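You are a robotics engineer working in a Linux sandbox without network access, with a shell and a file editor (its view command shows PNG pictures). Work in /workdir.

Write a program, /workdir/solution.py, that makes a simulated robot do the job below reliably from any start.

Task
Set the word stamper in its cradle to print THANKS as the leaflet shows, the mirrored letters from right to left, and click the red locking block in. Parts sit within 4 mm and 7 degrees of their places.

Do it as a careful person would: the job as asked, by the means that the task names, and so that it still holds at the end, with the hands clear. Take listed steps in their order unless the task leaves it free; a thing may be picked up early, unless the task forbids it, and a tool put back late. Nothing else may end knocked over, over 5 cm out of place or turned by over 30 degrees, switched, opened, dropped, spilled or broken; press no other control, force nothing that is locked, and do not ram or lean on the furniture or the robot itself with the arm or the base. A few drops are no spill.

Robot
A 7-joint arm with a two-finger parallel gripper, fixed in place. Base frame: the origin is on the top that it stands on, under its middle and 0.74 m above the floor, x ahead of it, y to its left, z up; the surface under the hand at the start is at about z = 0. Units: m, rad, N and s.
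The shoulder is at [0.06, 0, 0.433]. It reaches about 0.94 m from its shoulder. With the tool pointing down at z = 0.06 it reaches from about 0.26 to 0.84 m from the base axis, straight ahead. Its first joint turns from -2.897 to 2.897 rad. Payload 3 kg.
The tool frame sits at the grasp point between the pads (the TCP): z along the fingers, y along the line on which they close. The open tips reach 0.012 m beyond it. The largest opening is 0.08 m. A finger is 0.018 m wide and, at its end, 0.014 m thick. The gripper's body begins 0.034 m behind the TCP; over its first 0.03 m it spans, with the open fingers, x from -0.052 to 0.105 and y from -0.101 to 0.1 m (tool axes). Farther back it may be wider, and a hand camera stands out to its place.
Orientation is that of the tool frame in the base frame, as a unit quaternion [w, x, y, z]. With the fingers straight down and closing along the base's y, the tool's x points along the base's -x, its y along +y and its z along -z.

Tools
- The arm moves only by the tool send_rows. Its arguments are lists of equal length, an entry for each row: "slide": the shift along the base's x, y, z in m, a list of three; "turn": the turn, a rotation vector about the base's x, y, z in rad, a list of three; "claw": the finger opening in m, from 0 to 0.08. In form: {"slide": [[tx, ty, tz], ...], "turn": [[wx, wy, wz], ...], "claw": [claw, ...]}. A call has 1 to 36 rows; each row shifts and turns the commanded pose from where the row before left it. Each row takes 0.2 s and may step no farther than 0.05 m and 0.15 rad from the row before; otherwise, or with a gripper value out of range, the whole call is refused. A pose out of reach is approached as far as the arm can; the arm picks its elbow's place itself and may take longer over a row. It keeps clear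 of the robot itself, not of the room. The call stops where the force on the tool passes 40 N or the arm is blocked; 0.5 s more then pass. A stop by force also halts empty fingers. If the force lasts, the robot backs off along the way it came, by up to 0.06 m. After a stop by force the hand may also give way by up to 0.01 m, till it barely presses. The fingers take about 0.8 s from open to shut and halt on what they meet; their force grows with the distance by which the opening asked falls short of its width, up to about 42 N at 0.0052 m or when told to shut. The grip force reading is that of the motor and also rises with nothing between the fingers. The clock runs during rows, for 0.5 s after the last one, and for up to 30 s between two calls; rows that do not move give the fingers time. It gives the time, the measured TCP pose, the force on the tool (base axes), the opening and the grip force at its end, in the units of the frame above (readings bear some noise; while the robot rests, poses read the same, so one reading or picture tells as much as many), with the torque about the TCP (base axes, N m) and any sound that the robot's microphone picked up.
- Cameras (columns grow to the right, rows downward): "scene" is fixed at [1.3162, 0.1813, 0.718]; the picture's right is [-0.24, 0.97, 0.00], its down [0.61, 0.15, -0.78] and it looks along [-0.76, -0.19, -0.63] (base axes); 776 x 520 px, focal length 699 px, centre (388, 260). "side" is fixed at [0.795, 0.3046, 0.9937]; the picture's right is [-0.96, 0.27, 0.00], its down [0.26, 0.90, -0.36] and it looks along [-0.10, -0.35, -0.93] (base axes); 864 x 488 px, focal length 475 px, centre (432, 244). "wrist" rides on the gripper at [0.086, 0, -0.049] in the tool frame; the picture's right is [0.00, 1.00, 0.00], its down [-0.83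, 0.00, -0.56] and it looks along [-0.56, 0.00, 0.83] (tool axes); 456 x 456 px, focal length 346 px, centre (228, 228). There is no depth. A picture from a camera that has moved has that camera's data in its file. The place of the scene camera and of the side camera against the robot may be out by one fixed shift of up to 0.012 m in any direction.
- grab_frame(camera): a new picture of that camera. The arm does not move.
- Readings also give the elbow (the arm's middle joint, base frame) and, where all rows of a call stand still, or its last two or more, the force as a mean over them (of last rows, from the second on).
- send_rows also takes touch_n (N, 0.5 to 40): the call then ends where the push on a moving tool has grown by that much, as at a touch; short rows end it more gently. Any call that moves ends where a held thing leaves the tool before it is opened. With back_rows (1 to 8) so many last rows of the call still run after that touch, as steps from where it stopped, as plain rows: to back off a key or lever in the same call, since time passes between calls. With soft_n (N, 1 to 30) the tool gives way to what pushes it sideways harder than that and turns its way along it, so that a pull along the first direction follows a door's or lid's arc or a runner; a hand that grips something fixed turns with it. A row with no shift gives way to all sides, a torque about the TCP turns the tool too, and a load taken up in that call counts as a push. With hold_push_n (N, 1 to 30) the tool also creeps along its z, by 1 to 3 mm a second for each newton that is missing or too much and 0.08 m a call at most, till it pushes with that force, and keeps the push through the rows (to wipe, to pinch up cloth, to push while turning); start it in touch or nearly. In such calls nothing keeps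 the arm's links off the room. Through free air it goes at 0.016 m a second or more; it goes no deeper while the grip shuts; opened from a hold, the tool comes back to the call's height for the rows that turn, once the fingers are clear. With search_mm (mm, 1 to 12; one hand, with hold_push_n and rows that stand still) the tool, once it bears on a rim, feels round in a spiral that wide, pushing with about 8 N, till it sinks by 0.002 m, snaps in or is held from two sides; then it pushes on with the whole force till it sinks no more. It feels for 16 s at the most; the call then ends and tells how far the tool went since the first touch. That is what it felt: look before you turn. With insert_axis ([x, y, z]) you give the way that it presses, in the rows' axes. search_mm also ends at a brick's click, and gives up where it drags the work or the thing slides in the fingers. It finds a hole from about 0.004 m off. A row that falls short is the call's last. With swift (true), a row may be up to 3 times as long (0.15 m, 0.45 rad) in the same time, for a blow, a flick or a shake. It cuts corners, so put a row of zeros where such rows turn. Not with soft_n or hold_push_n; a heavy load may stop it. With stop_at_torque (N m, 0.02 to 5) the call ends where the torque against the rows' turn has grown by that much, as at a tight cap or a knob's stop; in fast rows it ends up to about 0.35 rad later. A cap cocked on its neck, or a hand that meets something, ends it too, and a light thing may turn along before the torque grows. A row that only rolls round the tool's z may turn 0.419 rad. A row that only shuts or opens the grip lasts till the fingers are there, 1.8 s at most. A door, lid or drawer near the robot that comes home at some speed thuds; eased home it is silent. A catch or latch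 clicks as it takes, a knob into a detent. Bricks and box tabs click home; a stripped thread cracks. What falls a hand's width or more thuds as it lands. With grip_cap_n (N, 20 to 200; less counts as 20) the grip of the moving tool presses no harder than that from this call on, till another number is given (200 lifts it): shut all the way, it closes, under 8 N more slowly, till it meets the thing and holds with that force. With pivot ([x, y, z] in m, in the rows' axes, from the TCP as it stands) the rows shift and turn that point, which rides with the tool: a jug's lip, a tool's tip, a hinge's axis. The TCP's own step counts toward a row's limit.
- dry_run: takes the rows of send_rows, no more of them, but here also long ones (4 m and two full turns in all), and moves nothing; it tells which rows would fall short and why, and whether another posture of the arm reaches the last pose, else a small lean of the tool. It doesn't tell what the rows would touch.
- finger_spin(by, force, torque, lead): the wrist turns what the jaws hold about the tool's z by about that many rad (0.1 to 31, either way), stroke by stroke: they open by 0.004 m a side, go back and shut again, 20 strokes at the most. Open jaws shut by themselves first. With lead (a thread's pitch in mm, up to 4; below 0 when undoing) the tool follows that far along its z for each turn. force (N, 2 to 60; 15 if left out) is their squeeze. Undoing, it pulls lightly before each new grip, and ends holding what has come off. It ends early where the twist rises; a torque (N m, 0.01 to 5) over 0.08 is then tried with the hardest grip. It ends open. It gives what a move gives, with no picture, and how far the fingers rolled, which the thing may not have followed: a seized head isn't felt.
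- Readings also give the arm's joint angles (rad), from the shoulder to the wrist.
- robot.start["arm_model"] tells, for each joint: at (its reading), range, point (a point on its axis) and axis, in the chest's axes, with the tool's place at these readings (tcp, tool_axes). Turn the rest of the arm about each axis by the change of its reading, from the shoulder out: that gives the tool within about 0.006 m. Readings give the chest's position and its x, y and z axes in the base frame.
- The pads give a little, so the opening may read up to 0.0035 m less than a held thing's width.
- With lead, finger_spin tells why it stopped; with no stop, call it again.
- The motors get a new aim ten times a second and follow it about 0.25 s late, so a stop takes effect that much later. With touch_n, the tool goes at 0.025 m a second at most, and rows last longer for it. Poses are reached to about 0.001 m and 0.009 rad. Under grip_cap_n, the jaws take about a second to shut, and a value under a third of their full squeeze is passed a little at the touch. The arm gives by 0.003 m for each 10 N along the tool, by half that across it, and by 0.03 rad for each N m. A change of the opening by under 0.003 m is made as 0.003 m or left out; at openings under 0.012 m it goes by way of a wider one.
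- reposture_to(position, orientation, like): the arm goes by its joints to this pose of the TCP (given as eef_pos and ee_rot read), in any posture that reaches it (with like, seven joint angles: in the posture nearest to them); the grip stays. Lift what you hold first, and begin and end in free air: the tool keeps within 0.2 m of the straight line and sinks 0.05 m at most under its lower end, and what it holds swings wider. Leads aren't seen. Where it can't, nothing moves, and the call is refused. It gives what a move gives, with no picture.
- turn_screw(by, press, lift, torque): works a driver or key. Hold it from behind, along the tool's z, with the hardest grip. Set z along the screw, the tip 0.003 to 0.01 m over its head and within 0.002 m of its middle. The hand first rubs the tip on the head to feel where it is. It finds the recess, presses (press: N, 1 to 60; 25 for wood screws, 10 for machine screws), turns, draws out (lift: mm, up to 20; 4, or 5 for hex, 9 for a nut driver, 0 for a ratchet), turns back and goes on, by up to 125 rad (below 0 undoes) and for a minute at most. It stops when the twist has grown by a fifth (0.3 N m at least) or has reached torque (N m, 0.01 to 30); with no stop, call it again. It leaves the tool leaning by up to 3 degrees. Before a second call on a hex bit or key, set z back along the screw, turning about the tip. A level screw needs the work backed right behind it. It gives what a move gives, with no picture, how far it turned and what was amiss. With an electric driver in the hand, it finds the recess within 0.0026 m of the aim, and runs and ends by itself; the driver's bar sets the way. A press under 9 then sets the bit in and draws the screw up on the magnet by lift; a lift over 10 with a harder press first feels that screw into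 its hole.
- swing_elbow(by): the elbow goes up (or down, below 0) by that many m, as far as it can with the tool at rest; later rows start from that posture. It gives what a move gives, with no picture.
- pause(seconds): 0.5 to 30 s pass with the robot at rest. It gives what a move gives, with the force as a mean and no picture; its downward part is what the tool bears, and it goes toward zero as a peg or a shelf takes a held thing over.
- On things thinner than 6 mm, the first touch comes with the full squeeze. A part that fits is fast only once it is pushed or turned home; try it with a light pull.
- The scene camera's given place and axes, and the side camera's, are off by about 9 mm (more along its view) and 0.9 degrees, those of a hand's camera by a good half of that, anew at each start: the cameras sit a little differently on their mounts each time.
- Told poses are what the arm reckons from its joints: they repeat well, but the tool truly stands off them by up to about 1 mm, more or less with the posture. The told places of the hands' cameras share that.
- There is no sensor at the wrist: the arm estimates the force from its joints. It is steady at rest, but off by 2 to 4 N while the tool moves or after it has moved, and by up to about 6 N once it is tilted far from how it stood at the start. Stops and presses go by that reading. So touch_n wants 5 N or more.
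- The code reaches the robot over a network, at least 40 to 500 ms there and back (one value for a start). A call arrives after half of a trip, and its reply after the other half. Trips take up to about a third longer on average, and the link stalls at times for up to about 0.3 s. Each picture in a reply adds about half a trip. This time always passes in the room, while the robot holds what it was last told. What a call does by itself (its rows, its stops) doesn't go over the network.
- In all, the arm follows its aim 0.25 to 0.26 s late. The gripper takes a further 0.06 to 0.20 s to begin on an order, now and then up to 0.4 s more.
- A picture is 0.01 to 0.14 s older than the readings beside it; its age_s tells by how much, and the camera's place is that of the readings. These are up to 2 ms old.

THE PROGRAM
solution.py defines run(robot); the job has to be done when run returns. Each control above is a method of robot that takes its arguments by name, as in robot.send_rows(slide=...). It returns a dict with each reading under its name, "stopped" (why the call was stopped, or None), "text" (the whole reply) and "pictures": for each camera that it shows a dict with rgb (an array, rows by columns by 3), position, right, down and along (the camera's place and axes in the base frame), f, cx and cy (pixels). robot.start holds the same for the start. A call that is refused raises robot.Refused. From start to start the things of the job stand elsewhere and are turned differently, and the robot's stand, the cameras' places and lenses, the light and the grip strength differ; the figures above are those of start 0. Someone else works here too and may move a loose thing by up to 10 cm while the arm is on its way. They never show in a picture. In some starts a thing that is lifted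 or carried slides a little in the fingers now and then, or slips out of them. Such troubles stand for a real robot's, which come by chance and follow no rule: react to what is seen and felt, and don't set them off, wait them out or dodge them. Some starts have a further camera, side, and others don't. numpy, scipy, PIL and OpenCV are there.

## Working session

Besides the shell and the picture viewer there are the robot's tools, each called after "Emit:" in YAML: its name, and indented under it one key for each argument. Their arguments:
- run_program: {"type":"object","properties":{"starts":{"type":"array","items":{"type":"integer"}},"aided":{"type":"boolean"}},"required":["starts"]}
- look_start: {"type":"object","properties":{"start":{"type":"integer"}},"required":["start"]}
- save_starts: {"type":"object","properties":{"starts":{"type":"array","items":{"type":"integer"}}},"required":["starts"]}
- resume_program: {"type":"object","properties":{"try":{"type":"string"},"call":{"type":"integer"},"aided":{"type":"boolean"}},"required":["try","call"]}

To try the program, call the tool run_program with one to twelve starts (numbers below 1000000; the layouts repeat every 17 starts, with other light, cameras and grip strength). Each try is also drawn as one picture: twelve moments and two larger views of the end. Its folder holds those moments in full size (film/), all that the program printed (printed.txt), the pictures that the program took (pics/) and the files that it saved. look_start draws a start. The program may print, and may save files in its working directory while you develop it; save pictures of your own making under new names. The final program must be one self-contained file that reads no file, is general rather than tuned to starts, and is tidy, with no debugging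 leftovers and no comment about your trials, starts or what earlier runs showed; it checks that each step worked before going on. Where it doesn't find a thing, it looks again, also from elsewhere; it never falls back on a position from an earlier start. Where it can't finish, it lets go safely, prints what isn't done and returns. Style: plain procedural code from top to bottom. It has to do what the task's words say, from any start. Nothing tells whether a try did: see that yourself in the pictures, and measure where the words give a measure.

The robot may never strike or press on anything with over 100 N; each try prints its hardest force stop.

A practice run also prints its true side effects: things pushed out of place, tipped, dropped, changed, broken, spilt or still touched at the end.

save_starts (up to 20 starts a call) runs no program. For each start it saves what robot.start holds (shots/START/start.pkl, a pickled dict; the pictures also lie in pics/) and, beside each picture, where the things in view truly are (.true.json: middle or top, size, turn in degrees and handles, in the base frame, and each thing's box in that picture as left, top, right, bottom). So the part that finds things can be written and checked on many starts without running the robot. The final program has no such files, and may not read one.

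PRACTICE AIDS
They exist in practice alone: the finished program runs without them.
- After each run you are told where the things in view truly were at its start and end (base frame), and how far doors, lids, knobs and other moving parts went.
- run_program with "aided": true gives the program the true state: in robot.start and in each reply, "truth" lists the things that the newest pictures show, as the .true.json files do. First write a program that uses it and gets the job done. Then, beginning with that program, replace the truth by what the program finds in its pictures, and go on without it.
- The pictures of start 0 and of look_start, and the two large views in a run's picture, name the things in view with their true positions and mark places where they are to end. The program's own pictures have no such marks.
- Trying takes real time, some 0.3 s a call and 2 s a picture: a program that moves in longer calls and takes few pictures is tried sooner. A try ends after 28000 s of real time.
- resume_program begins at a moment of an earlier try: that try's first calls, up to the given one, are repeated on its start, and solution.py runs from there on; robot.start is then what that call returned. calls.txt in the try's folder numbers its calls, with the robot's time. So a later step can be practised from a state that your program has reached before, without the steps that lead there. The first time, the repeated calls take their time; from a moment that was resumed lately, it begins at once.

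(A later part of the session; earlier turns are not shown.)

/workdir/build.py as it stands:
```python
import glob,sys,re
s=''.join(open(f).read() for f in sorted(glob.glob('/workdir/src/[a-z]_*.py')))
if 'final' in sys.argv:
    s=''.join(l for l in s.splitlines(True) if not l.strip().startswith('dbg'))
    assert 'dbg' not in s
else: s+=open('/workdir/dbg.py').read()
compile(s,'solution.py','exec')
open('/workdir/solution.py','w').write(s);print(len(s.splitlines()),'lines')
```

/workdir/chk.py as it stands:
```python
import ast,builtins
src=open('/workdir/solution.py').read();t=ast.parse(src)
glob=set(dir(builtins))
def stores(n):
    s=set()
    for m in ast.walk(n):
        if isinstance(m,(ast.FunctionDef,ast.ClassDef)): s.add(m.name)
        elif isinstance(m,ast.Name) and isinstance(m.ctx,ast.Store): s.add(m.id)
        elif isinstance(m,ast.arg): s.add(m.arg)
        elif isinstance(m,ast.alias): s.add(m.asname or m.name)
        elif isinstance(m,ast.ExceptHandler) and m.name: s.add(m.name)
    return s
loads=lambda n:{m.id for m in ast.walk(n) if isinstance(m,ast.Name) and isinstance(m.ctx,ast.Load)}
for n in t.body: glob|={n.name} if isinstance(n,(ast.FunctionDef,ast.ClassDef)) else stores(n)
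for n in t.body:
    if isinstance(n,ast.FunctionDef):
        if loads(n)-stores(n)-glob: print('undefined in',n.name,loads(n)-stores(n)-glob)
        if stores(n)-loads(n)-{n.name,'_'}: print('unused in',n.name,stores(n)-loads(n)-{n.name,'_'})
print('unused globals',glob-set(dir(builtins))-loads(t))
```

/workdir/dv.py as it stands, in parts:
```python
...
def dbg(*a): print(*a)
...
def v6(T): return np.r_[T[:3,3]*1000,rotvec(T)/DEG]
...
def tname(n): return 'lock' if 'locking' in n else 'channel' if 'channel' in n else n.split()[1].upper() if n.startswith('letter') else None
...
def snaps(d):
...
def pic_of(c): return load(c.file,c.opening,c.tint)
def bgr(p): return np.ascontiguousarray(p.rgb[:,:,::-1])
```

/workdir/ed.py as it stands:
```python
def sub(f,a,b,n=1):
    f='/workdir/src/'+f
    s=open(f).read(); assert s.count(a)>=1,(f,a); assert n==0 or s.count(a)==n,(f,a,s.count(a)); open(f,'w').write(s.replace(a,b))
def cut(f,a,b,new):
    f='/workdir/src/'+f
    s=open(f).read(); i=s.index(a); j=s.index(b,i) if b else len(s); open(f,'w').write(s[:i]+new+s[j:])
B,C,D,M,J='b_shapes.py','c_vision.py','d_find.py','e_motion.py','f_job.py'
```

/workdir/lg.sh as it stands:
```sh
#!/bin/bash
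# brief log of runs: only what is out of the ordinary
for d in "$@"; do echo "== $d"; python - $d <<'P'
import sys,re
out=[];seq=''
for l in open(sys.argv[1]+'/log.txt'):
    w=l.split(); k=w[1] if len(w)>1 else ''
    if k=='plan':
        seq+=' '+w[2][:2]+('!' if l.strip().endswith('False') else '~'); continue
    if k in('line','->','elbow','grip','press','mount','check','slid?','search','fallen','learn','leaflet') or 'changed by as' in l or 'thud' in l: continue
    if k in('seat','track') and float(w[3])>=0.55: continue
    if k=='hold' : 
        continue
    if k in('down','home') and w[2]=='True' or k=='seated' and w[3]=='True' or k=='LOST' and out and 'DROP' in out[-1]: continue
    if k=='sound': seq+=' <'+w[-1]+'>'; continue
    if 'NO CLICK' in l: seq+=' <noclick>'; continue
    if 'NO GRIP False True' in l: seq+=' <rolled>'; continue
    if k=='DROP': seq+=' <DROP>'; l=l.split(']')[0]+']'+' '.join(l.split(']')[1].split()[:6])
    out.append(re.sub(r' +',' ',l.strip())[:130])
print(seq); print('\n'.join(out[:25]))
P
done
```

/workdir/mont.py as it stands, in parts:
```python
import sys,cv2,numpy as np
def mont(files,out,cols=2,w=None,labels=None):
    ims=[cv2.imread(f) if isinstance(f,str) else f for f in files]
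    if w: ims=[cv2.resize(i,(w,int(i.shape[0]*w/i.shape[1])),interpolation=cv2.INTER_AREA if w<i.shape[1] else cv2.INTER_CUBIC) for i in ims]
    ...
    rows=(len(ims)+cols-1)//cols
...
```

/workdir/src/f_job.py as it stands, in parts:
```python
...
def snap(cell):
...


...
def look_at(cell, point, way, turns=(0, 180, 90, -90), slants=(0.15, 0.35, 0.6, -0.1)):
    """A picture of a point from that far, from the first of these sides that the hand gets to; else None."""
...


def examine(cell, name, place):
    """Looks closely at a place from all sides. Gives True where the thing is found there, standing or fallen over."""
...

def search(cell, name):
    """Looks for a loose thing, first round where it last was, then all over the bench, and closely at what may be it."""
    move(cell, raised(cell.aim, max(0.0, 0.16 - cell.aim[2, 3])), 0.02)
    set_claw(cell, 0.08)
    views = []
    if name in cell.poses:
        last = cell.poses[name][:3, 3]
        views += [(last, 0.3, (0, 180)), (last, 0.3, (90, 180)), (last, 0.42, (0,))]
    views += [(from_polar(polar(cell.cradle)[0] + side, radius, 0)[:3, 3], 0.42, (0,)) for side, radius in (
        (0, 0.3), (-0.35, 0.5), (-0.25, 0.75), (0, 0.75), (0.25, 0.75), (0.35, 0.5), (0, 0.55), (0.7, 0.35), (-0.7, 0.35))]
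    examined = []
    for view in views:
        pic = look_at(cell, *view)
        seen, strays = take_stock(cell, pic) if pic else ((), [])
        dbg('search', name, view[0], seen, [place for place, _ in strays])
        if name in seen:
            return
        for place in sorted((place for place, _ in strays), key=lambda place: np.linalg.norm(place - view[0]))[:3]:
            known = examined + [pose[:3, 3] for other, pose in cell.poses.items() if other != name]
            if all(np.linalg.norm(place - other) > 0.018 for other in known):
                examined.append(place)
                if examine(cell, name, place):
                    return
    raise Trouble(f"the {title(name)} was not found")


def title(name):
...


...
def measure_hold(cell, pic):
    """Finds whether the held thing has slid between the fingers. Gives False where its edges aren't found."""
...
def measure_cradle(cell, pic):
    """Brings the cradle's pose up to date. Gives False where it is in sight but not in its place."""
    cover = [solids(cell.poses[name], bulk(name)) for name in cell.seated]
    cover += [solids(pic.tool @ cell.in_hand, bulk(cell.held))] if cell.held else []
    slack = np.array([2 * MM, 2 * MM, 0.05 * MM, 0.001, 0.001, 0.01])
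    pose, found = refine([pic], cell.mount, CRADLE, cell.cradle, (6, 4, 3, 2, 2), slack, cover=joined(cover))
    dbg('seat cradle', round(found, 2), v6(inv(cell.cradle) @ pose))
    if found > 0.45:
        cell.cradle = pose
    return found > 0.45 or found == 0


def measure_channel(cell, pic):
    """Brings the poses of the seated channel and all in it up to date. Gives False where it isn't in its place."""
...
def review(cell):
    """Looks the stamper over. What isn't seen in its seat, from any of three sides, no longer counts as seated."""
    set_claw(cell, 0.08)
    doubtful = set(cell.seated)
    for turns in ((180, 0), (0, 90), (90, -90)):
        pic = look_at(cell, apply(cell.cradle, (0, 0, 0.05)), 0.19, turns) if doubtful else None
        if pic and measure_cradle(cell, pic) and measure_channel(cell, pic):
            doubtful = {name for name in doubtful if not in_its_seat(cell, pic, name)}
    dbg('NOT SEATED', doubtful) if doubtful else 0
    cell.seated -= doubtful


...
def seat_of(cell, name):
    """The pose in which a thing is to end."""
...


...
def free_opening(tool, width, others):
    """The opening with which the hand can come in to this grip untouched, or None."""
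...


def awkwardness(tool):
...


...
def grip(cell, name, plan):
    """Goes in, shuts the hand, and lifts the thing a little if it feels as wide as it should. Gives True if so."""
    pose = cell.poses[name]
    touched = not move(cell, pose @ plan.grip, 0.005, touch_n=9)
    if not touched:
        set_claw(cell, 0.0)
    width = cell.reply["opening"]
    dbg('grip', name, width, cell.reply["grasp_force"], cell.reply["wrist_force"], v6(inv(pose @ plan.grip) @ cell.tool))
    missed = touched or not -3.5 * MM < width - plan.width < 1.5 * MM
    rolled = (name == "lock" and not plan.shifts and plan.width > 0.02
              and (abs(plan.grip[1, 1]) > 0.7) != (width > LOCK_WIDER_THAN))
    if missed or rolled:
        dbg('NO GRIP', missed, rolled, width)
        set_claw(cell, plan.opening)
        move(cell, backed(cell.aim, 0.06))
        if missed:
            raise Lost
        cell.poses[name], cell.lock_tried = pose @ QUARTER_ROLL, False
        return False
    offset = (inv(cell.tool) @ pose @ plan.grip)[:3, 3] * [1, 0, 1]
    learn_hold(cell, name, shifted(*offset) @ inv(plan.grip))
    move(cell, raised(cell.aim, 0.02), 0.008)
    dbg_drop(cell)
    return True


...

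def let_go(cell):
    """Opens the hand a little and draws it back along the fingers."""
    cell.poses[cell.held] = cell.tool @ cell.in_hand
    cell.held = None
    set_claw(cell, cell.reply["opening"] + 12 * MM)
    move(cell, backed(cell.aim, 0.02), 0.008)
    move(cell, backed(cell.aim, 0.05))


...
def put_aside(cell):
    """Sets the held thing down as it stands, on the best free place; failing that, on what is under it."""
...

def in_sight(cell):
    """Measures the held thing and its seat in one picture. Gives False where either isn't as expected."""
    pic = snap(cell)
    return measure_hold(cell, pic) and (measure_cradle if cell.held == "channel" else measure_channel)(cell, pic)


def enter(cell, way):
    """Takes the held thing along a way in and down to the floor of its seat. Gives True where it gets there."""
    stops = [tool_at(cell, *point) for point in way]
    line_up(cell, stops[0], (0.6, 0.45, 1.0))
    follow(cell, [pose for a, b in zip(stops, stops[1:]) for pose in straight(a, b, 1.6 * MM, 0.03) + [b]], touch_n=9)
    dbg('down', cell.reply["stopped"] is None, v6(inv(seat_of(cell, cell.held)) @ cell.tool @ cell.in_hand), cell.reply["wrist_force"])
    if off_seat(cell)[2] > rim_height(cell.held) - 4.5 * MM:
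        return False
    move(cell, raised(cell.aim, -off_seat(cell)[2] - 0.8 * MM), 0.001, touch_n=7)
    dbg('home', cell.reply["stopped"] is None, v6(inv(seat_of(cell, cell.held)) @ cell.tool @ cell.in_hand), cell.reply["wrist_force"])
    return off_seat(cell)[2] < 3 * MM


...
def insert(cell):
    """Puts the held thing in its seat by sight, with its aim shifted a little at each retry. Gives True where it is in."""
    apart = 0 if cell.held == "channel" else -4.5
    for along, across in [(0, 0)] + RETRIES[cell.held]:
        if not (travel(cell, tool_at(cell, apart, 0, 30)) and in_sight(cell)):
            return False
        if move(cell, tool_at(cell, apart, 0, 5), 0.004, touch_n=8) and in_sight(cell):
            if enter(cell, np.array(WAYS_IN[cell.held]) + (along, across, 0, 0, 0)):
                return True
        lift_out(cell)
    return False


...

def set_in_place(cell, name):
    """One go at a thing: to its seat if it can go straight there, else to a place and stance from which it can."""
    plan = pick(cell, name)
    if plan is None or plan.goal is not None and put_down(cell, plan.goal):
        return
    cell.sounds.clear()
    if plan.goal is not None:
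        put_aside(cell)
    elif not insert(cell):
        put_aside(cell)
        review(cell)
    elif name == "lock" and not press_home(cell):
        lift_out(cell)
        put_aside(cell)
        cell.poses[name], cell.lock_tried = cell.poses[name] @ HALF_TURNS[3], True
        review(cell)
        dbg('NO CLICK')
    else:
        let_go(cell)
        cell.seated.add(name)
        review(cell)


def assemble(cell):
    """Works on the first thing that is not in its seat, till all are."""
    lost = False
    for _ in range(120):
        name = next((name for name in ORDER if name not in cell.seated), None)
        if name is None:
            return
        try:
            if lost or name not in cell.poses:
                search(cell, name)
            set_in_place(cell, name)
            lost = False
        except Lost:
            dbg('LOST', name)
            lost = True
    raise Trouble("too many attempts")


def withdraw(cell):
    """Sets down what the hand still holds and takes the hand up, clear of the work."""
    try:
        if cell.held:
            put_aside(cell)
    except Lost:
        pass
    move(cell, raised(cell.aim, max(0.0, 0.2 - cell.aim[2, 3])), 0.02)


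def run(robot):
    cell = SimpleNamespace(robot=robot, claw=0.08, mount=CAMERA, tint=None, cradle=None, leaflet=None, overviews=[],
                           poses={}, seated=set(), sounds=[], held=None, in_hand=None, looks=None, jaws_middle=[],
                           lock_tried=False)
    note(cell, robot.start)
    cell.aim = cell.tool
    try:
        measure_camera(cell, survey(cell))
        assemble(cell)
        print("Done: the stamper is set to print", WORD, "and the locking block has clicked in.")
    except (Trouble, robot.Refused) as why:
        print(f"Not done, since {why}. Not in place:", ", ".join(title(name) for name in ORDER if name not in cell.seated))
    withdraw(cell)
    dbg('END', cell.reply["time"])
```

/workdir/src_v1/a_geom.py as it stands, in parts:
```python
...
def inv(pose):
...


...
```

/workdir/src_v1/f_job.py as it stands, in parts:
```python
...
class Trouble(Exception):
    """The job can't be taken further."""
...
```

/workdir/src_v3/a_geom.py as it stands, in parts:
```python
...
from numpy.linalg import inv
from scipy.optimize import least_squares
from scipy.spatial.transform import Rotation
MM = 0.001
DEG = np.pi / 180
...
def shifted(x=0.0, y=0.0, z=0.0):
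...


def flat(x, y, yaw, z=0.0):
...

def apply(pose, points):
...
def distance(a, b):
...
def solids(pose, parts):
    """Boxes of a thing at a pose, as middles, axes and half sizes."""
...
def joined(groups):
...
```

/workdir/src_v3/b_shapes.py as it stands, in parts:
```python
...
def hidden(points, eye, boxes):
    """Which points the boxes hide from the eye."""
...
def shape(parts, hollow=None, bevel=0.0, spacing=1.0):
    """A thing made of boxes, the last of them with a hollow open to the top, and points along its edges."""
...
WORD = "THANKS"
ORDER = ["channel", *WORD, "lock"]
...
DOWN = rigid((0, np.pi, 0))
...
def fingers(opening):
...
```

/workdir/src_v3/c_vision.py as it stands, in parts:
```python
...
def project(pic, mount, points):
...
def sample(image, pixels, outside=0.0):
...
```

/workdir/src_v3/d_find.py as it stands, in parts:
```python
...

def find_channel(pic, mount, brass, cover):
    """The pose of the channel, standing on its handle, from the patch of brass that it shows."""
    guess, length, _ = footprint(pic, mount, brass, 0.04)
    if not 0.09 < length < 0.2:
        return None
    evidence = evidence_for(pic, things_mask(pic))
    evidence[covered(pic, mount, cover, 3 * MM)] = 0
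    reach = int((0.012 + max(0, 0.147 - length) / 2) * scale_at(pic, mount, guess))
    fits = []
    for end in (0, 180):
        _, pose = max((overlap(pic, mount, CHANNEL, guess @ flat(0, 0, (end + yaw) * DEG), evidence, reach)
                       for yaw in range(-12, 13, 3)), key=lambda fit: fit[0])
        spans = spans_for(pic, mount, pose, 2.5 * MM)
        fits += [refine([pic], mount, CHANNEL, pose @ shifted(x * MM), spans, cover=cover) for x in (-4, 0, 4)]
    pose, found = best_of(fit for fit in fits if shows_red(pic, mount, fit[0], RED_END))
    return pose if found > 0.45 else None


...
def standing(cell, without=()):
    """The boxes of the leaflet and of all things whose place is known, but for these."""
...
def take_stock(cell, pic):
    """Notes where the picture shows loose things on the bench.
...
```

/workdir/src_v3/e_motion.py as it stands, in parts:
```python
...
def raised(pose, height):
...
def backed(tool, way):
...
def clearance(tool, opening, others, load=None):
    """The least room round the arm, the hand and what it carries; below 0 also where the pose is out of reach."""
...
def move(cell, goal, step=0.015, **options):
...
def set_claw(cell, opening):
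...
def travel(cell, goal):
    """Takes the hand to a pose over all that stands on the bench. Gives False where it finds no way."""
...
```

Emit:
run_program:
  starts: [0,2,3,12,14,16]
  aided: true

```text
start 0: the program ran to its end; ended at 545 s after 385 calls; force stops 0; side effects: none; picture: runs/016_start0/film.png
truly, at the start (base frame, m): stamper channel middle [0.656, -0.157, 0.022], turned 166.0 degrees; letter t block middle [0.521, -0.04, 0.014], turned -175.0 degrees; letter h block middle [0.623, 0.128, 0.014], turned -89.0 degrees; letter a block middle [0.843, -0.159, 0.014], turned 133.0 degrees; letter n block middle [0.541, -0.197, 0.014], turned -161.0 degrees; letter k block middle [0.569, -0.078, 0.014], turned 74.0 degrees; letter s block middle [0.476, -0.145, 0.014], turned 178.0 degrees; locking block middle [0.801, -0.016, 0.008], turned -1.0 degrees; letter r block middle [0.34, -0.045, 0.014], turned -175.0 degrees; letter y block middle [0.4, 0.02, 0.014], turned 5.0 degrees; stamper leaflet middle [0.769, -0.336, 0.133], turned 178.0 degrees
truly, at the end (base frame, m): stamper channel middle [0.654, 0.004, 0.034], turned 180.0 degrees; letter t block middle [0.591, 0.004, 0.06], turned 180.0 degrees; letter h block middle [0.611, 0.004, 0.06], turned 0.0 degrees; letter a block middle [0.631, 0.004, 0.06], turned 180.0 degrees; letter n block middle [0.651, 0.004, 0.06], turned 0.0 degrees; letter k block middle [0.671, 0.004, 0.06], turned 180.0 degrees; letter s block middle [0.691, 0.004, 0.06], turned 0.0 degrees; locking block middle [0.711, 0.004, 0.058], turned 180.0 degrees; stamper cradle middle [0.65, 0.005, 0.015], turned 180.0 degrees; letter y block middle [0.4, 0.02, 0.014], turned 5.0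 degrees; letter e block middle [0.89, -0.055, 0.014], turned -180.0 degrees; letter r block middle [0.34, -0.045, 0.014], turned -175.0 degrees; stamper leaflet middle [0.769, -0.336, 0.133], turned 178.0 degrees
Done: the stamper is set to print THANKS and the locking block has clicked in.

start 2: the program ran to its end; ended at 464 s after 344 calls; force stops 0; side effects: none; picture: runs/016_start2/film.png
truly, at the start (base frame, m): stamper channel middle [0.413, 0.595, 0.022], turned 104.0 degrees; letter t block middle [0.34, 0.286, 0.014], turned 103.0 degrees; letter h block middle [0.34, 0.423, 0.014], turned 165.0 degrees; letter a block middle [0.568, 0.514, 0.014], turned -66.0 degrees; letter n block middle [0.352, 0.108, 0.014], turned -51.0 degrees; letter k block middle [0.307, 0.376, 0.014], turned 169.0 degrees; letter s block middle [0.395, 0.26, 0.014], turned -82.0 degrees; locking block middle [0.621, 0.374, 0.008], turned -72.0 degrees; stamper cradle middle [0.456, 0.393, 0.015], turned -135.0 degrees; stamper leaflet middle [0.648, 0.172, 0.133], turned -133.0 degrees; letter y block middle [0.269, 0.226, 0.014], turned 50.0 degrees; letter r block middle [0.272, 0.138, 0.014], turned -130.0 degrees; letter e block middle [0.668, 0.52, 0.014], turned -135.0 degrees
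truly, at the end (base frame, m): stamper channel middle [0.458, 0.396, 0.034], turned -134.0 degrees; letter t block middle [0.414, 0.351, 0.06], turned -134.0 degrees; letter h block middle [0.428, 0.366, 0.06], turned -134.0 degrees; letter a block middle [0.442, 0.38, 0.06], turned -134.0 degrees; letter n block middle [0.456, 0.394, 0.06], turned 46.0 degrees; letter k block middle [0.47, 0.408, 0.06], turned -134.0 degrees; letter s block middle [0.484, 0.423, 0.06], turned 46.0 degrees; locking block middle [0.498, 0.437, 0.058], turned -134.0 degrees; stamper cradle middle [0.456, 0.393, 0.015], turned -135.0 degrees; letter y block middle [0.269, 0.226, 0.014], turned 50.0 degrees; stamper leaflet middle [0.648, 0.172, 0.133], turned -133.0 degrees; letter e block middle [0.668, 0.52, 0.014], turned -135.0 degrees; letter r block middle [0.272, 0.138, 0.014], turned -130.0 degrees
Done: the stamper is set to print THANKS and the locking block has clicked in.

start 3: the program ran to its end; ended at 568 s after 353 calls; force stops 0; side effects: none; picture: runs/016_start3/film.png
truly, at the start (base frame, m): stamper channel middle [0.772, 0.176, 0.022], turned 178.0 degrees; letter t block middle [0.363, -0.032, 0.014], turned 15.0 degrees; letter h block middle [0.462, -0.012, 0.014], turned 44.0 degrees; letter a block middle [0.75, 0.029, 0.014], turned -73.0 degrees; letter n block middle [0.482, 0.098, 0.014], turned 180.0 degrees; letter k block middle [0.542, 0.122, 0.014], turned -170.0 degrees; letter s block middle [0.601, -0.03, 0.014], turned 85.0 degrees; locking block middle [0.576, -0.1, 0.008], turned 139.0 degrees; stamper leaflet middle [0.636, -0.284, 0.133], turned 170.0 degrees; letter r block middle [0.29, 0.005, 0.014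], turned -175.0 degrees; letter y block middle [0.35, 0.07, 0.014], turned 5.0 degrees; stamper cradle middle [0.6, 0.055, 0.015], turned 180.0 degrees
truly, at the end (base frame, m): stamper channel middle [0.603, 0.054, 0.034], turned -180.0 degrees; letter t block middle [0.54, 0.054, 0.06], turned 180.0 degrees; letter h block middle [0.56, 0.054, 0.06], turned 180.0 degrees; letter a block middle [0.58, 0.054, 0.06], turned 180.0 degrees; letter n block middle [0.6, 0.054, 0.06], turned 0.0 degrees; letter k block middle [0.62, 0.054, 0.06], turned -180.0 degrees; letter s block middle [0.64, 0.054, 0.06], turned -180.0 degrees; locking block middle [0.66, 0.054, 0.058], turned -180.0 degrees; stamper cradle middle [0.6, 0.055, 0.015], turned 180.0 degrees; letter y block middle [0.35, 0.07, 0.014], turned 5.0 degrees; letter e block middle [0.84, -0.005, 0.014], turned 180.0 degrees; letter r block middle [0.29, 0.005, 0.014], turned -175.0 degrees; stamper leaflet middle [0.636, -0.284, 0.133], turned 170.0 degrees
Done: the stamper is set to print THANKS and the locking block has clicked in.

start 12: the program ran to its end; ended at 715 s after 468 calls; force stops 0; side effects: none; picture: runs/016_start12/film.png
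truly, at the start (base frame, m): stamper channel middle [0.822, 0.08, 0.022], turned -164.0 degrees; letter t block middle [0.539, -0.14, 0.014], turned -27.0 degrees; letter h block middle [0.519, -0.035, 0.014], turned 148.0 degrees; letter a block middle [0.832, -0.114, 0.014], turned -73.0 degrees; letter n block middle [0.417, -0.12, 0.014], turned -71.0 degrees; letter k block middle [0.522, 0.059, 0.014], turned -136.0 degrees; letter s block middle [0.603, -0.158, 0.014], turned 29.0 degrees; locking block middle [0.707, -0.126, 0.008], turned 129.0 degrees; letter y block middle [0.4, -0.03, 0.014], turned 5.0 degrees; letter r block middle [0.34, -0.095, 0.014], turned -175.0 degrees; stamper cradle middle [0.65, -0.045, 0.015], turned 180.0 degrees; stamper leaflet middle [0.623, -0.364, 0.133], turned -169.0 degrees
truly, at the end (base frame, m): stamper channel middle [0.653, -0.045, 0.034], turned -180.0 degrees; letter t block middle [0.59, -0.045, 0.06], turned -180.0 degrees; letter h block middle [0.61, -0.045, 0.06], turned 0.0 degrees; letter a block middle [0.63, -0.045, 0.06], turned -180.0 degrees; letter n block middle [0.65, -0.045, 0.06], turned 0.0 degrees; letter k block middle [0.67, -0.045, 0.06], turned -180.0 degrees; letter s block middle [0.69, -0.044, 0.06], turned -180.0 degrees; locking block middle [0.71, -0.044, 0.058], turned -180.0 degrees; stamper cradle middle [0.65, -0.045, 0.015], turned 180.0 degrees; letter y block middle [0.4, -0.03, 0.014], turned 5.0 degrees; letter e block middle [0.89, -0.105, 0.014], turned 180.0 degrees; stamper leaflet middle [0.623, -0.364, 0.133], turned -169.0 degrees; letter r block middle [0.34, -0.095, 0.014], turned -175.0 degrees
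Done: the stamper is set to print THANKS and the locking block has clicked in.

start 14: the program ran to its end; ended at 493 s after 331 calls; force stops 0; side effects: none; picture: runs/016_start14/film.png
truly, at the start (base frame, m): stamper channel middle [0.691, -0.431, 0.022], turned 64.0 degrees; letter t block middle [0.374, -0.436, 0.014], turned -6.0 degrees; letter h block middle [0.614, -0.385, 0.014], turned -137.0 degrees; letter a block middle [0.42, -0.531, 0.014], turned 0.0 degrees; letter n block middle [0.286, -0.373, 0.014], turned -147.0 degrees; letter k block middle [0.499, -0.29, 0.014], turned -101.0 degrees; letter s block middle [0.378, -0.335, 0.014], turned 8.0 degrees; locking block middle [0.499, -0.566, 0.008], turned -9.0 degrees; stamper leaflet middle [0.231, -0.574, 0.133], turned 145.0 degrees; letter r block middle [0.244, -0.237, 0.014], turned 140.0 degrees; letter y block middle [0.332, -0.233, 0.014], turned -40.0 degrees; stamper cradle middle [0.499, -0.421, 0.015], turned 135.0 degrees
truly, at the end (base frame, m): stamper channel middle [0.5, -0.423, 0.034], turned 135.0 degrees; letter t block middle [0.455, -0.379, 0.06], turned 135.0 degrees; letter h block middle [0.469, -0.393, 0.06], turned -45.0 degrees; letter a block middle [0.484, -0.407, 0.06], turned 135.0 degrees; letter n block middle [0.498, -0.421, 0.06], turned -45.0 degrees; letter k block middle [0.512, -0.435, 0.06], turned 135.0 degrees; letter s block middle [0.526, -0.45, 0.06], turned 135.0 degrees; locking block middle [0.54, -0.463, 0.058], turned 135.0 degrees; stamper cradle middle [0.498, -0.421, 0.015], turned 135.0 degrees; letter y block middle [0.332, -0.233, 0.014], turned -40.0 degrees; stamper leaflet middle [0.231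, -0.574, 0.133], turned 145.0 degrees; letter e block middle [0.626, -0.633, 0.014], turned 135.0 degrees; letter r block middle [0.244, -0.237, 0.014], turned 140.0 degrees
Done: the stamper is set to print THANKS and the locking block has clicked in.

start 16: the program ran to its end; ended at 596 s after 386 calls; force stops 0; side effects: none; picture: runs/016_start16/film.png
truly, at the start (base frame, m): stamper channel middle [0.108, 0.74, 0.022], turned -140.0 degrees; letter t block middle [0.329, 0.388, 0.014], turned 7.0 degrees; letter h block middle [0.159, 0.381, 0.014], turned -175.0 degrees; letter a block middle [0.285, 0.683, 0.014], turned 14.0 degrees; letter n block middle [0.321, 0.263, 0.014], turned 20.0 degrees; letter k block middle [0.057, 0.399, 0.014], turned -65.0 degrees; letter s block middle [0.361, 0.53, 0.014], turned 125.0 degrees; locking block middle [0.305, 0.57, 0.008], turned 85.0 degrees; letter y block middle [0.18, 0.3, 0.014], turned 95.0 degrees; stamper cradle middle [0.195, 0.55, 0.015], turned -90.0 degrees; letter r block middle [0.245, 0.24, 0.014], turned -85.0 degrees
truly, at the end (base frame, m): stamper channel middle [0.195, 0.553, 0.034], turned -89.0 degrees; letter t block middle [0.195, 0.49, 0.06], turned -89.0 degrees; letter h block middle [0.195, 0.51, 0.06], turned -89.0 degrees; letter a block middle [0.195, 0.53, 0.06], turned -89.0 degrees; letter n block middle [0.195, 0.55, 0.06], turned -89.0 degrees; letter k block middle [0.194, 0.57, 0.06], turned -89.0 degrees; letter s block middle [0.195, 0.59, 0.06], turned -89.0 degrees; locking block middle [0.194, 0.61, 0.058], turned -90.0 degrees; stamper cradle middle [0.195, 0.55, 0.015], turned -90.0 degrees; letter y block middle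 [0.18, 0.3, 0.014], turned 95.0 degrees; letter e block middle [0.255, 0.79, 0.014], turned -90.0 degrees; letter r block middle [0.245, 0.24, 0.014], turned -85.0 degrees; stamper leaflet middle [0.525, 0.47, 0.133], turned -84.0 degrees
Done: the stamper is set to print THANKS and the locking block has clicked in.
```

```bash
cd /workdir; ./lg.sh runs/016*; grep -h -B0 -A1 " plan lock" runs/016_start0/log.txt | head -0; for d in runs/016*; do grep -E " down " $d/log.txt | sed -n '1p;8,12p' | cut -c1-90; done
```

```text
== runs/016_start0
 ch! T! H! A~ A! N~ N! K! S! lo~ lo~ lo~ lo~ <rolled> lo~ lo! <snap>
[16] seat cradle 0.18 [-0.6 0. -0. 0. 0. 0. ]
[17] seat cradle 0.52 [-1.2 0.3 -0. -0. 0. -0.1]
[65] track lock 0.17 [-0. -1.7 9.5 -3.4 -0. -0. ]
[65] LOST lock
[83] END 545.1
== runs/016_start12
 ch! ch! T! H! A~ A! N! K~ K! S! lo~ lo~ lo! <noclick> lo~ lo~ lo~ lo! <snap>
[13] track channel 0.08 [ 0.7 1.1 -0. -0. 0. -1. ]
[13] LOST channel
[97] END 714.6
== runs/016_start14
 ch! T! H! A~ A! N! K! S! lo~ lo~ lo! <snap>
[70] home False [ 0. -0.8 1.4 0.2 0.1 0.1] [1.9, 0.1, -0.2]
[71] END 493.4
== runs/016_start16
 ch! T! H~ H! A! N! K! S~ S! lo~ lo~ <rolled> lo~ lo! <snap>
[16] down False [-0.8 -0.1 14.5 -0.1 -0.1 -0.1] [0.2, 1.4, -3.1]
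[50] untwist [0.798, 0.405, 0.541, 2.101, -0.316, 0.71, -3.355]
[79] END 596.2
== runs/016_start2
 ch! T! H! A~ A! N! K~ K! S! lo~ lo~ lo! <snap>
[22] home False [ 0.7 0.2 0.1 0.1 0.1 -0.2] [-0.6, 1.3, 2.3]
[39] untwist [0.857, 0.464, -0.166, 2.51, -0.351, -0.293, -2.841]
[42] untwist [0.792, 0.347, -0.01, 2.108, 0.01, 0.684, -1.918]
[75] END 463.9
== runs/016_start3
 ch! T! H! A! N! K~ K! S! lo~ <DROP> lo~ lo~ <rolled> lo~ lo! <snap>
[60]DROP lock [ 618.4 178.4 115.4
[77] END 568.1
[18] down True [ 0.1 -0.1  2.3  0.1 -0.   0.1] [1.4, 1.2, -0.8]
[82] down True [-0.1 -0.3  1.9  0.4  0.3  0.1] [1.4, -2.7, 2.1]
[19] down True [-1.1 -0.4  3.2 -0.2  0.2  0.2] [3.3, 0.4, -1.0]
[77] down True [0.4 0.  1.8 0.2 0.2 0.1] [-0.4, -0.4, 1.5]
[96] down True [ 0.4 -0.5  1.9  0.2  0.  -0.2] [0.3, -0.2, 0.1]
[16] down True [-0.1  1.   1.9  0.2 -0.1  0.2] [1.3, -0.2, -2.9]
[70] down True [ 0.1 -0.6  2.9  0.2  0.3  0.1] [3.4, -1.9, -1.2]
[16] down False [-0.8 -0.1 14.5 -0.1 -0.1 -0.1] [0.2, 1.4, -3.1]
[62] down True [ 0.3 -0.4  1.7  0.2 -0.1  0.4] [0.2, 2.9, 0.2]
[78] down True [-0.4 -0.6  1.6 -0.2 -0.3  0.2] [-0.5, 1.8, 1.6]
[16] down True [ 0.4 -0.5  2.  -0.1 -0.1  0.1] [0.7, -0.3, -1.0]
[74] down True [ 0.5 -0.2  1.9  0.2  0.1  0.1] [0.9, -0.3, 0.6]
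[16] down True [ 0.1  0.3  2.3  0.  -0.1  0. ] [0.4, -1.4, -0.9]
[76] down True [-0.9 -0.2  2.2 -0.3  0.5 -0. ] [5.5, -0.3, 2.1]
```

```bash
cd /workdir && grep -E "^\[1[5-9]\]" runs/016_start16/log.txt | cut -c1-170; grep -E "^\[6[1-6]\]" runs/016_start0/log.txt | grep -v line | cut -c1-150; python t18.py 420 016_start0:16,64,65 016_start12:13
```

```text
[15] hold channel 0.85 [0.  0.  0.  0.  0.1 0. ]
[15] seat cradle 0.82 [ 0.4  0.3 -0.  -0.  -0.   0. ]
[16] hold channel 0.86 [ 0.1  0.  -0.   0.   0.1  0. ]
[16] seat cradle 0.73 [ 0.1  0.1 -0.   0.   0.   0. ]
[16]    line [ 0.4 -0.1  0.5  0.1 -0.1 -0.2]
[16] short stopped in row 26: the force on the tool changed by as much as was ask [ -0.8   0.1 -12.5  -0.1   0.1   0.1] [0.2, 1.4, -3.1] [1.176, 0.749, 0.126, 2.059, -0.2
[16] down False [-0.8 -0.1 14.5 -0.1 -0.1 -0.1] [0.2, 1.4, -3.1]
[17] hold channel 0.83 [ 0.1  0.   0.1  0.1 -0.   0.1]
[17] seat cradle 0.76 [-0.  -0.1 -0.   0.  -0.  -0. ]
[18] hold channel 0.83 [ 0.1  0.   0.1  0.1 -0.   0.1]
[18] seat cradle 0.74 [-0.   0.2 -0.   0.   0.   0. ]
[18]    line [-0.2  0.1 -0.1 -0.  -0.2  0.1]
[18] down True [-0.8  0.2  2.6  0.1  0.2  0.1] [1.4, 3.8, -1.5]
[18] home True [-0.7  0.2 -0.2  0.1  0.1  0.1] [0.5, 0.8, 0.1]
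[19] seat cradle 0.89 [-0.5 -0.4  0.   0.  -0.  -0. ]
[19] seat channel 0.75 True [ 1.1 -0.  -0.  -0.  -0.1  0. ]
[19]    seated channel True [ 0.9  0.6 -0.3  0.   0.   0.1]
[19] plan T [ 0.97  0.47  0.02  0.    0.   -0.79] 0.038 False
[61] hold S 0.93 [-0.1 -0.1  0.  -0.  -0.  -0. ]
[61] seat channel 0.89 True [ 0.3  0.4  0.5  0.   0.  -0.2]
[62] hold S 0.91 [ 0.  -0.1 -0.  -0.  -0.   0. ]
[62] seat channel 0.85 True [ 0.1 -0.2  0.2  0.   0.  -0.1]
[62] down True [-0.5  0.2  2.7 -0.2  0.3  0.1] [3.9, 0.9, 0.4]
[62] home True [ 0.6 -0.2 -1.3 -0.1  0.3  0.1] [1.8, 0.6, 1.4]
[63] seat cradle 0.89 [ 0.1 -0.6  0.   0.  -0.   0. ]
[63] seat channel 0.77 True [-0.4 -0.7 -0.7  0.  -0.  -0. ]
[63]    check K K 0.9 [-0.  0.]
[63]    check T T 0.87 [0. 1.]
[63]    check A A 0.88 [0. 1.]
[63]    check S S 0.89 [0. 0.]
[63]    seated channel True [-0.1  0.7 -0.2  0.  -0.   0.1]
[63]    check N N 0.88 [0. 1.]
[63]    check H H 0.87 [1. 1.]
[63] plan lock [-0.03  0.74  0.02  0.56  0.01  1.59] 0.0376 [ 0.28  0.62  0.02 -0.84  0.01  1.55]
[63] elbow [-0.415, 1.306, 0.393, 0.99, 0.187, 1.037, -1.951] 386.2
[63]    -> [-0.269, 1.267, 0.131, 0.979, 0.485, 1.08, -2.059] 387.4 [-0.3 -0.2 -0.3 -0.  -0.1 -0.1] None
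[65] track lock 0.17 [-0.  -1.7  9.5 -3.4 -0.  -0. ]
[65] LOST lock
[66] search lock [ 0.802 -0.012  0.008] {'lock', 'E'} []
[66] plan lock [-0.15  0.7   0.02 -0.   -0.    0.03] 0.028600000000000004 [ 0.26  0.62  0.02 -0.   -0.   -0.  ]
[66] elbow [0.281, 1.087, -0.532, 1.45, 0.684, 0.798, -0.389] 409.9
[66]    -> [-0.141, 0.977, -0.009, 1.487, 0.014, 0.679, -0.04] 411.4 [-0.2 -0.  -0.3 -0.   0.  -0.1] None
```

View /workdir/v/snaps.png

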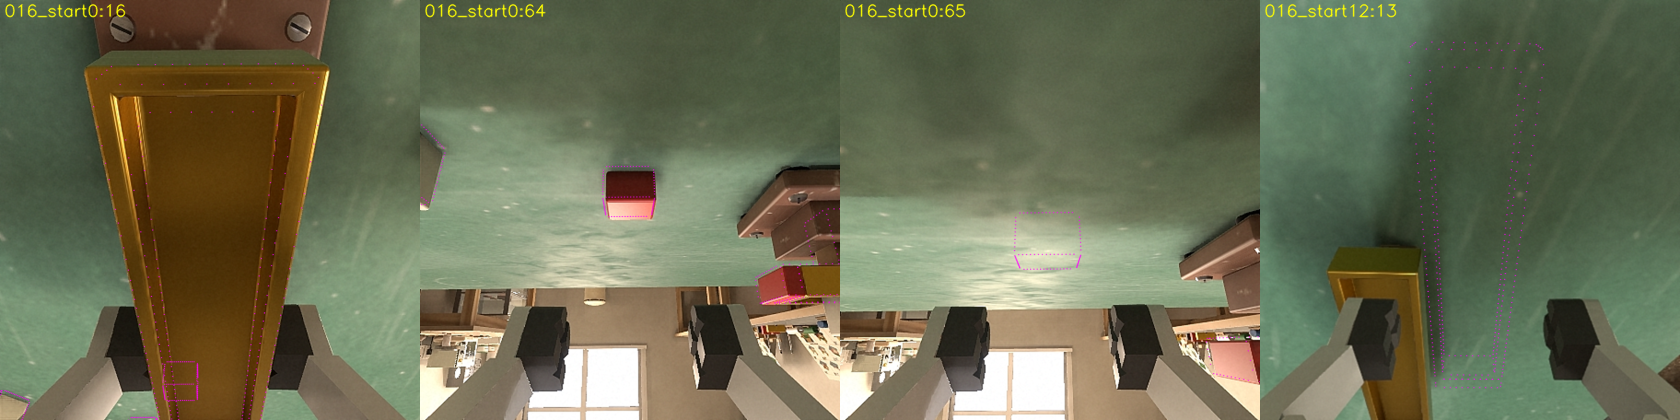

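```bash
cd /workdir && cat > e1.py <<'E'
from ed import *
cut(J,'def in_sight','def enter','''def in_sight(cell):
    """Measures the held thing and its seat in one picture. Gives False where either isn't as expected.

    A held channel hides most of the cradle, so the cradle's last known pose may have to do.
    """
    pic = snap(cell)
    if not measure_hold(cell, pic):
        return False
    if cell.held == "channel":
        measure_cradle(cell, pic)
    return cell.held == "channel" or measure_channel(cell, pic)


''')
sub(J,'return found > 0.45 or found == 0','return found > 0.45')
sub(J,'''Gives False where it is in sight but not in its place."""''','''Gives False where it isn't seen in its place."""''')
sub(J,'+ [b]], touch_n=9)','+ [b]], touch_n=12)')
E
python e1.py; cat > t29.py <<'E'
from dv import *
ims=[]
for d,n in (('014_start7',113),('014_start7',114),('014_start5',129),('014_start8',60),('016_start12',97),('016_start3',77)):
    c=snaps('runs/'+d)[n];p=pic_of(c)
    u=project(p,c.mount,apply(c.cradle,(0,0,.04)));cr=lambda im:cv2.getRectSubPix(im,(340,340),tuple(map(float,u)))
    g=lambda a,lo,hi:cv2.applyColorMap(np.uint8(np.clip((a-lo)/(hi-lo),0,1)*255),cv2.COLORMAP_TURBO)
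    ims.append(np.vstack([cr(bgr(p)),cr(g(p.redness,0,1)),cr(g(p.yellowness,-.2,.8))]))
cv2.imwrite('v/f.png',cv2.resize(np.hstack(ims),None,fx=.8,fy=.8,interpolation=cv2.INTER_AREA))
E
python t29.py
```

```text
(no output)
```

View /workdir/v/f.png

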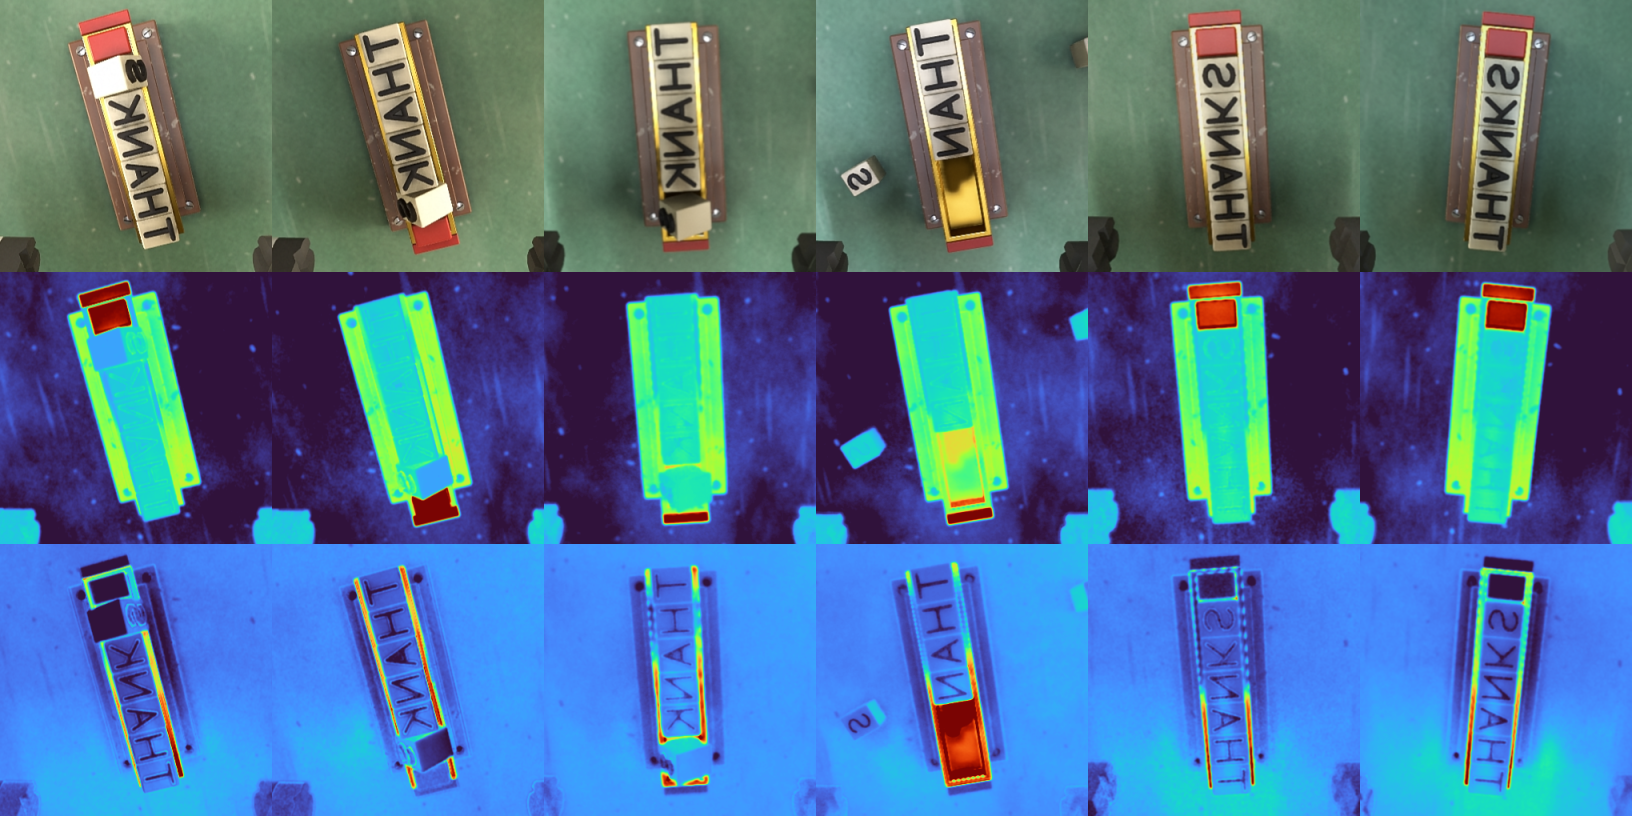

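```bash
cd /workdir && cat > e1.py <<'E'
from ed import *
sub('a_geom.py','from scipy.optimize','from scipy.ndimage import uniform_filter\nfrom scipy.optimize')
sub(D,'def find_channel','''def find_perched(pics, mount, name, cradle, known):
    """Where a block lies on or against the cradle, as a level pose along its outline from above; or None.

    It fills the space that has its colour in all pictures, but for those in which known things hide that space.
    """
    grid = apply(cradle, np.mgrid[-125:126:2.5, -75:76:2.5, 1:100:2.5].transpose(1, 2, 3, 0) * MM)
    least, most = (0.72, np.inf) if name == "lock" else (0.2, 0.46)
    colours = np.array([sample(np.float32((pic.redness > least) & (pic.redness < most) & (pic.yellowness < 0.38)),
                               project(pic, mount, grid.reshape(len(grid), -1, 3)), np.nan) for pic in pics])
    colours = colours.reshape(-1, *grid.shape[:3])
    likely = (colours > 0.3).sum(0) >= 2
    seen = ~np.array([hidden(grid[likely], (pic.tool @ mount)[:3, 3], joined([known, solids(pic.tool, fingers(pic.opening))]))
                      for pic in pics])
    filled = np.zeros(likely.shape)
    filled[likely] = ((seen & (colours[:, likely] > 0.3)).sum(0) >= 2) * 0.25 ** (seen & (colours[:, likely] <= 0.3)).sum(0)
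    density = uniform_filter(filled, 7, mode="constant")
    middle = grid.reshape(-1, 3)[density.argmax()]
    dbg('perched', name, round(density.max(), 2), apply(inv(cradle), middle) / MM)
    if density.max() < 0.6:
        return None
    for _ in range(4):
        lump = grid[(filled > 0.5) & (density > 0.3) & (np.linalg.norm(grid - middle, axis=3) < 19 * MM)]
        middle = lump.mean(0)
    return flat(*middle[:2], cv2.minAreaRect(np.float32(lump[:, :2]))[2] * DEG, middle[2])


def find_channel''')
sub(J,'''def search(cell, name):
    """Looks for a loose thing, first round where it last was, then all over the bench, and closely at what may be it."""
    move(cell, raised(cell.aim, max(0.0, 0.16 - cell.aim[2, 3])), 0.02)
    set_claw(cell, 0.08)
''','''def search(cell, name):
    """Looks for a loose thing, first round where it last was, then all over the bench, and closely at what may be it."""
''')
sub(J,'''        if name in seen:
            return
        for place''','''        if name in seen:
            return True
        for place''')
sub(J,'''                if examine(cell, name, place):
                    return
    raise Trouble(f"the {title(name)} was not found")
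''','''                if examine(cell, name, place):
                    return True
    return False
''')
sub(J,'''    cell.seated -= doubtful
''','''    cell.seated &= set(itertools.takewhile(lambda name: name not in doubtful, ORDER))
''')
sub(J,'''def set_in_place(''','''def perched_grips(cell, name, pose):
    """Grips from above, best first, on a block whose tilt isn't known: cost, tool pose and opening."""
    others, grips = standing(cell, [name]), []
    for turn, offset, height in itertools.product(range(0, 360, 15), (0, 3, -3, 6, -6), range(4, 20, 2)):
        tool = pose @ flat(0, 0, turn * DEG, height * MM) @ shifted(offset * MM) @ DOWN
        grips.append((abs(np.sin(2 * turn * DEG)) * 2 + abs(offset) / 3 + height / 4, tool))
    for cost, tool in sorted(grips, key=lambda entry: entry[0] + awkwardness(entry[1])):
        opening = free_opening(tool, 38 * MM, others) if clearance(tool, 18 * MM, others) > 1.5 * MM else None
        if opening:
            yield tool, opening


def clear_stamper(cell, name):
    """Moves a block that has fallen on or against the stamper to the bench. Gives True where there was one."""
    middle = apply(cell.cradle, (0, 0, 0.035))
    pics = [look_at(cell, middle, 0.23, [turn], slants) for turn, slants in (
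        (0, (0.05, 0.2)), (0, (0.75, 0.6)), (-90, (0.8, 0.6)), (90, (0.8, 0.6)), (180, (0.75, 0.6, 0.45)))]
    pose = find_perched([pic for pic in pics if pic], cell.mount, name, cell.cradle, standing(cell, [name]))
    if pose is None or any(name in take_stock(cell, pic)[0] for pic in pics if pic and pose[2, 3] < 0.022):
        return False
    cell.poses[name] = pose
    for tool, opening in itertools.islice(perched_grips(cell, name, pose), 6):
        dbg('plan', name, 'perched', v6(inv(cell.cradle) @ pose), v6(inv(pose) @ tool), opening)
        set_claw(cell, opening)
        if travel(cell, backed(tool, 0.05)):
            grip(cell, name, SimpleNamespace(grip=inv(pose) @ tool, opening=opening, width=None, shifts=True))
            put_aside(cell)
            return True
    raise Trouble(f"the hand finds no way to the {title(name)}")


def recover(cell, name):
    """Finds a thing that isn't where it was thought to be, and sees what it may have knocked."""
    rise(cell)
    near_stamper = name in cell.poses and distance(cell.poses[name], cell.cradle) < 0.16
    if near_stamper and name != "channel" and clear_stamper(cell, name):
        rise(cell)
    if not search(cell, name):
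        if name == "channel" or not clear_stamper(cell, name):
            raise Trouble(f"the {title(name)} was not found")
        raise Lost
    review(cell)


def rise(cell):
    move(cell, raised(cell.aim, max(0.0, 0.16 - cell.aim[2, 3])), 0.02)
    set_claw(cell, 0.08)


def set_in_place(''')
sub(J,'''    missed = touched or not -3.5 * MM < width - plan.width < 1.5 * MM
''','''    missed = touched or (not -3.5 * MM < width - plan.width < 1.5 * MM if plan.width else width < 12 * MM)
''')
cut(J,'def assemble','def withdraw','''def next_thing(cell):
    """The first thing that is not in its seat; but before it, the last of those that lie in the stamper out of turn."""
    to_do = [name for name in ORDER if name not in cell.seated]
    in_the_way = [name for name in to_do[1:] if name in cell.poses and cell.poses[name][2, 3] > 0.03]
    return (in_the_way[::-1] + to_do)[0]


def assemble(cell):
    """Works on one thing after the other, till the lock has clicked in."""
    lost = None
    for _ in range(120):
        name = lost or next_thing(cell)
        try:
            if lost or name not in cell.poses:
                recover(cell, name)
            else:
                set_in_place(cell, name)
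            lost = None
        except Lost:
            dbg('LOST', name)
            lost = name
        if cell.locked:
            if len(cell.seated) < len(ORDER):
                raise Trouble("the locked stamper doesn't look as it should")
            return
    raise Trouble("there were too many mishaps")


''')
sub(J,'''        let_go(cell)
        cell.seated.add(name)
''','''        let_go(cell)
        cell.seated.add(name)
        cell.locked = name == "lock"
''')
sub(J,'lock_tried=False)','lock_tried=False, locked=False)')
sub(J,'''    apart = 0 if cell.held == "channel" else -4.5
    for along''','''    apart = 0 if cell.held == "channel" else -4.5
    dbg_over(cell)
    for along''')
E
python e1.py; cat >> dbg.py <<'E'
_DROPS = dict(zip(WORD + 'L', [0] * 7))
_RNG = np.random.default_rng()
_FORCE = 1
def dbg_over(cell):
    k = 'L' if cell.held == 'lock' else cell.held
    if k not in _DROPS or _DROPS[k] >= _FORCE * 2 or _DROPS[k] and _RNG.random() < 0.5: 
        _DROPS[k] = 9
        return
    _DROPS[k] += 1
    off = flat(_RNG.uniform(-15, 30) * MM, _RNG.normal(0, 7) * MM, _RNG.normal(0, 15) * DEG, (10 + _RNG.uniform(24, 40)) * MM)
    if travel(cell, seat_of(cell, cell.held) @ off @ inv(cell.in_hand)):
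        dbg('FORCED', cell.held, v6(off))
        set_claw(cell, 0.04); move(cell, raised(cell.aim, 0.04)); set_claw(cell, 0.0)
E
python build.py && python chk.py && cat > t30.py <<'E'
from dv import *
exec(open('src/f_job.py').read())
for d,ns in (('014_start7',range(113,119)),('014_start5',range(128,134))):
    S=snaps('runs/'+d);c=S[ns[-1]];pics=[pic_of(S[n]) for n in ns]
    t=time.time();pose=find_perched(pics,c.mount,'S',c.cradle,standing(c,['S']))
    T=[t for t in S[ns[0]].truth if tname(t['name'])=='S'][0]
    print(time.time()-t,pose is not None and v6(inv(c.cradle)@pose),apply(inv(c.cradle),T['centre'])/MM)
    t=time.time();print([(v6(inv(c.cradle)@g),o) for g,o in itertools.islice(perched_grips(c,'S',pose),2)],time.time()-t)
    print(find_perched(pics,c.mount,'lock',c.cradle,standing(c,['lock'])))
E
python t30.py
```

```text
1635 lines
unused in blobs {'count'}
unused in shifting_grips {'cell'}
unused in perched_grips {'cost'}
unused in dbg_drop {'cell'}
unused globals {'_LOG', 'run', 'time'}
perched S 1.0 [-40.   -7.5  63.5]
1.6819746494293213 [-41.32  -2.2   62.52  -0.28   0.1  -90.  ] [-40.73  -0.07  62.22]
[] 0.8607511520385742
perched lock 0.68 [-60.  -5.  61.]
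[[ 0.71 -0.71  0.    0.4 ]
 [ 0.71  0.71  0.   -0.53]
 [ 0.    0.    1.    0.06]
 [ 0.    0.    0.    1.  ]]
perched S 1.0 [-55.   -0.   53.5]
1.939490795135498 [ -51.89   -1.25   60.67    0.16   -0.26 -180.  ] [-50.28   1.41  63.56]
[(array([-51.91,  -1.22,  70.67, 179.84,   0.  ,   0.16]), 0.052), (array([-51.91,  -1.22,  70.67,  -0.  , 179.9 ,  -0.26]), 0.052)] 0.3136930465698242
perched lock 0.12 [-72.5  -7.5  63.5]
None
```

```bash
cd /workdir && cat > e1.py <<'E'
from ed import *
cut(J,'def perched_grips','def clear_stamper','''def perched_grips(cell, name, pose):
    """Grips from above, best first, on a block whose tilt isn't known: the tool's pose and the opening."""
    others, grips = standing(cell, [name]), []
    for turn, offset, height in itertools.product(range(0, 360, 15), (0, 3, -3, 6, -6), range(4, 20, 2)):
        tool = pose @ flat(0, 0, turn * DEG, height * MM) @ shifted(offset * MM) @ DOWN
        grips.append((awkwardness(tool) + 2 * abs(np.sin(2 * turn * DEG)) + abs(offset) / 3 + height / 4, tool))
    for room, (_, tool) in itertools.product((1.5 * MM, -0.5 * MM), sorted(grips, key=lambda entry: entry[0])):
        opening = free_opening(tool, 38 * MM, others) if clearance(tool, 18 * MM, others) > room else None
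        if opening:
            yield tool, opening


''')
sub(J,'''    pose = find_perched([pic for pic in pics if pic], cell.mount, name, cell.cradle, standing(cell, [name]))
    if pose is None or any(name in take_stock(cell, pic)[0] for pic in pics if pic and pose[2, 3] < 0.022):
''','''    pics = [pic for pic in pics if pic]
    recognised = [name in take_stock(cell, pic)[0] for pic in pics]
    pose = find_perched(pics, cell.mount, name, cell.cradle, standing(cell, [name]))
    if pose is None or any(recognised) and pose[2, 3] < 0.022:
''')
E
python e1.py && python build.py
```

```text
1637 lines
```

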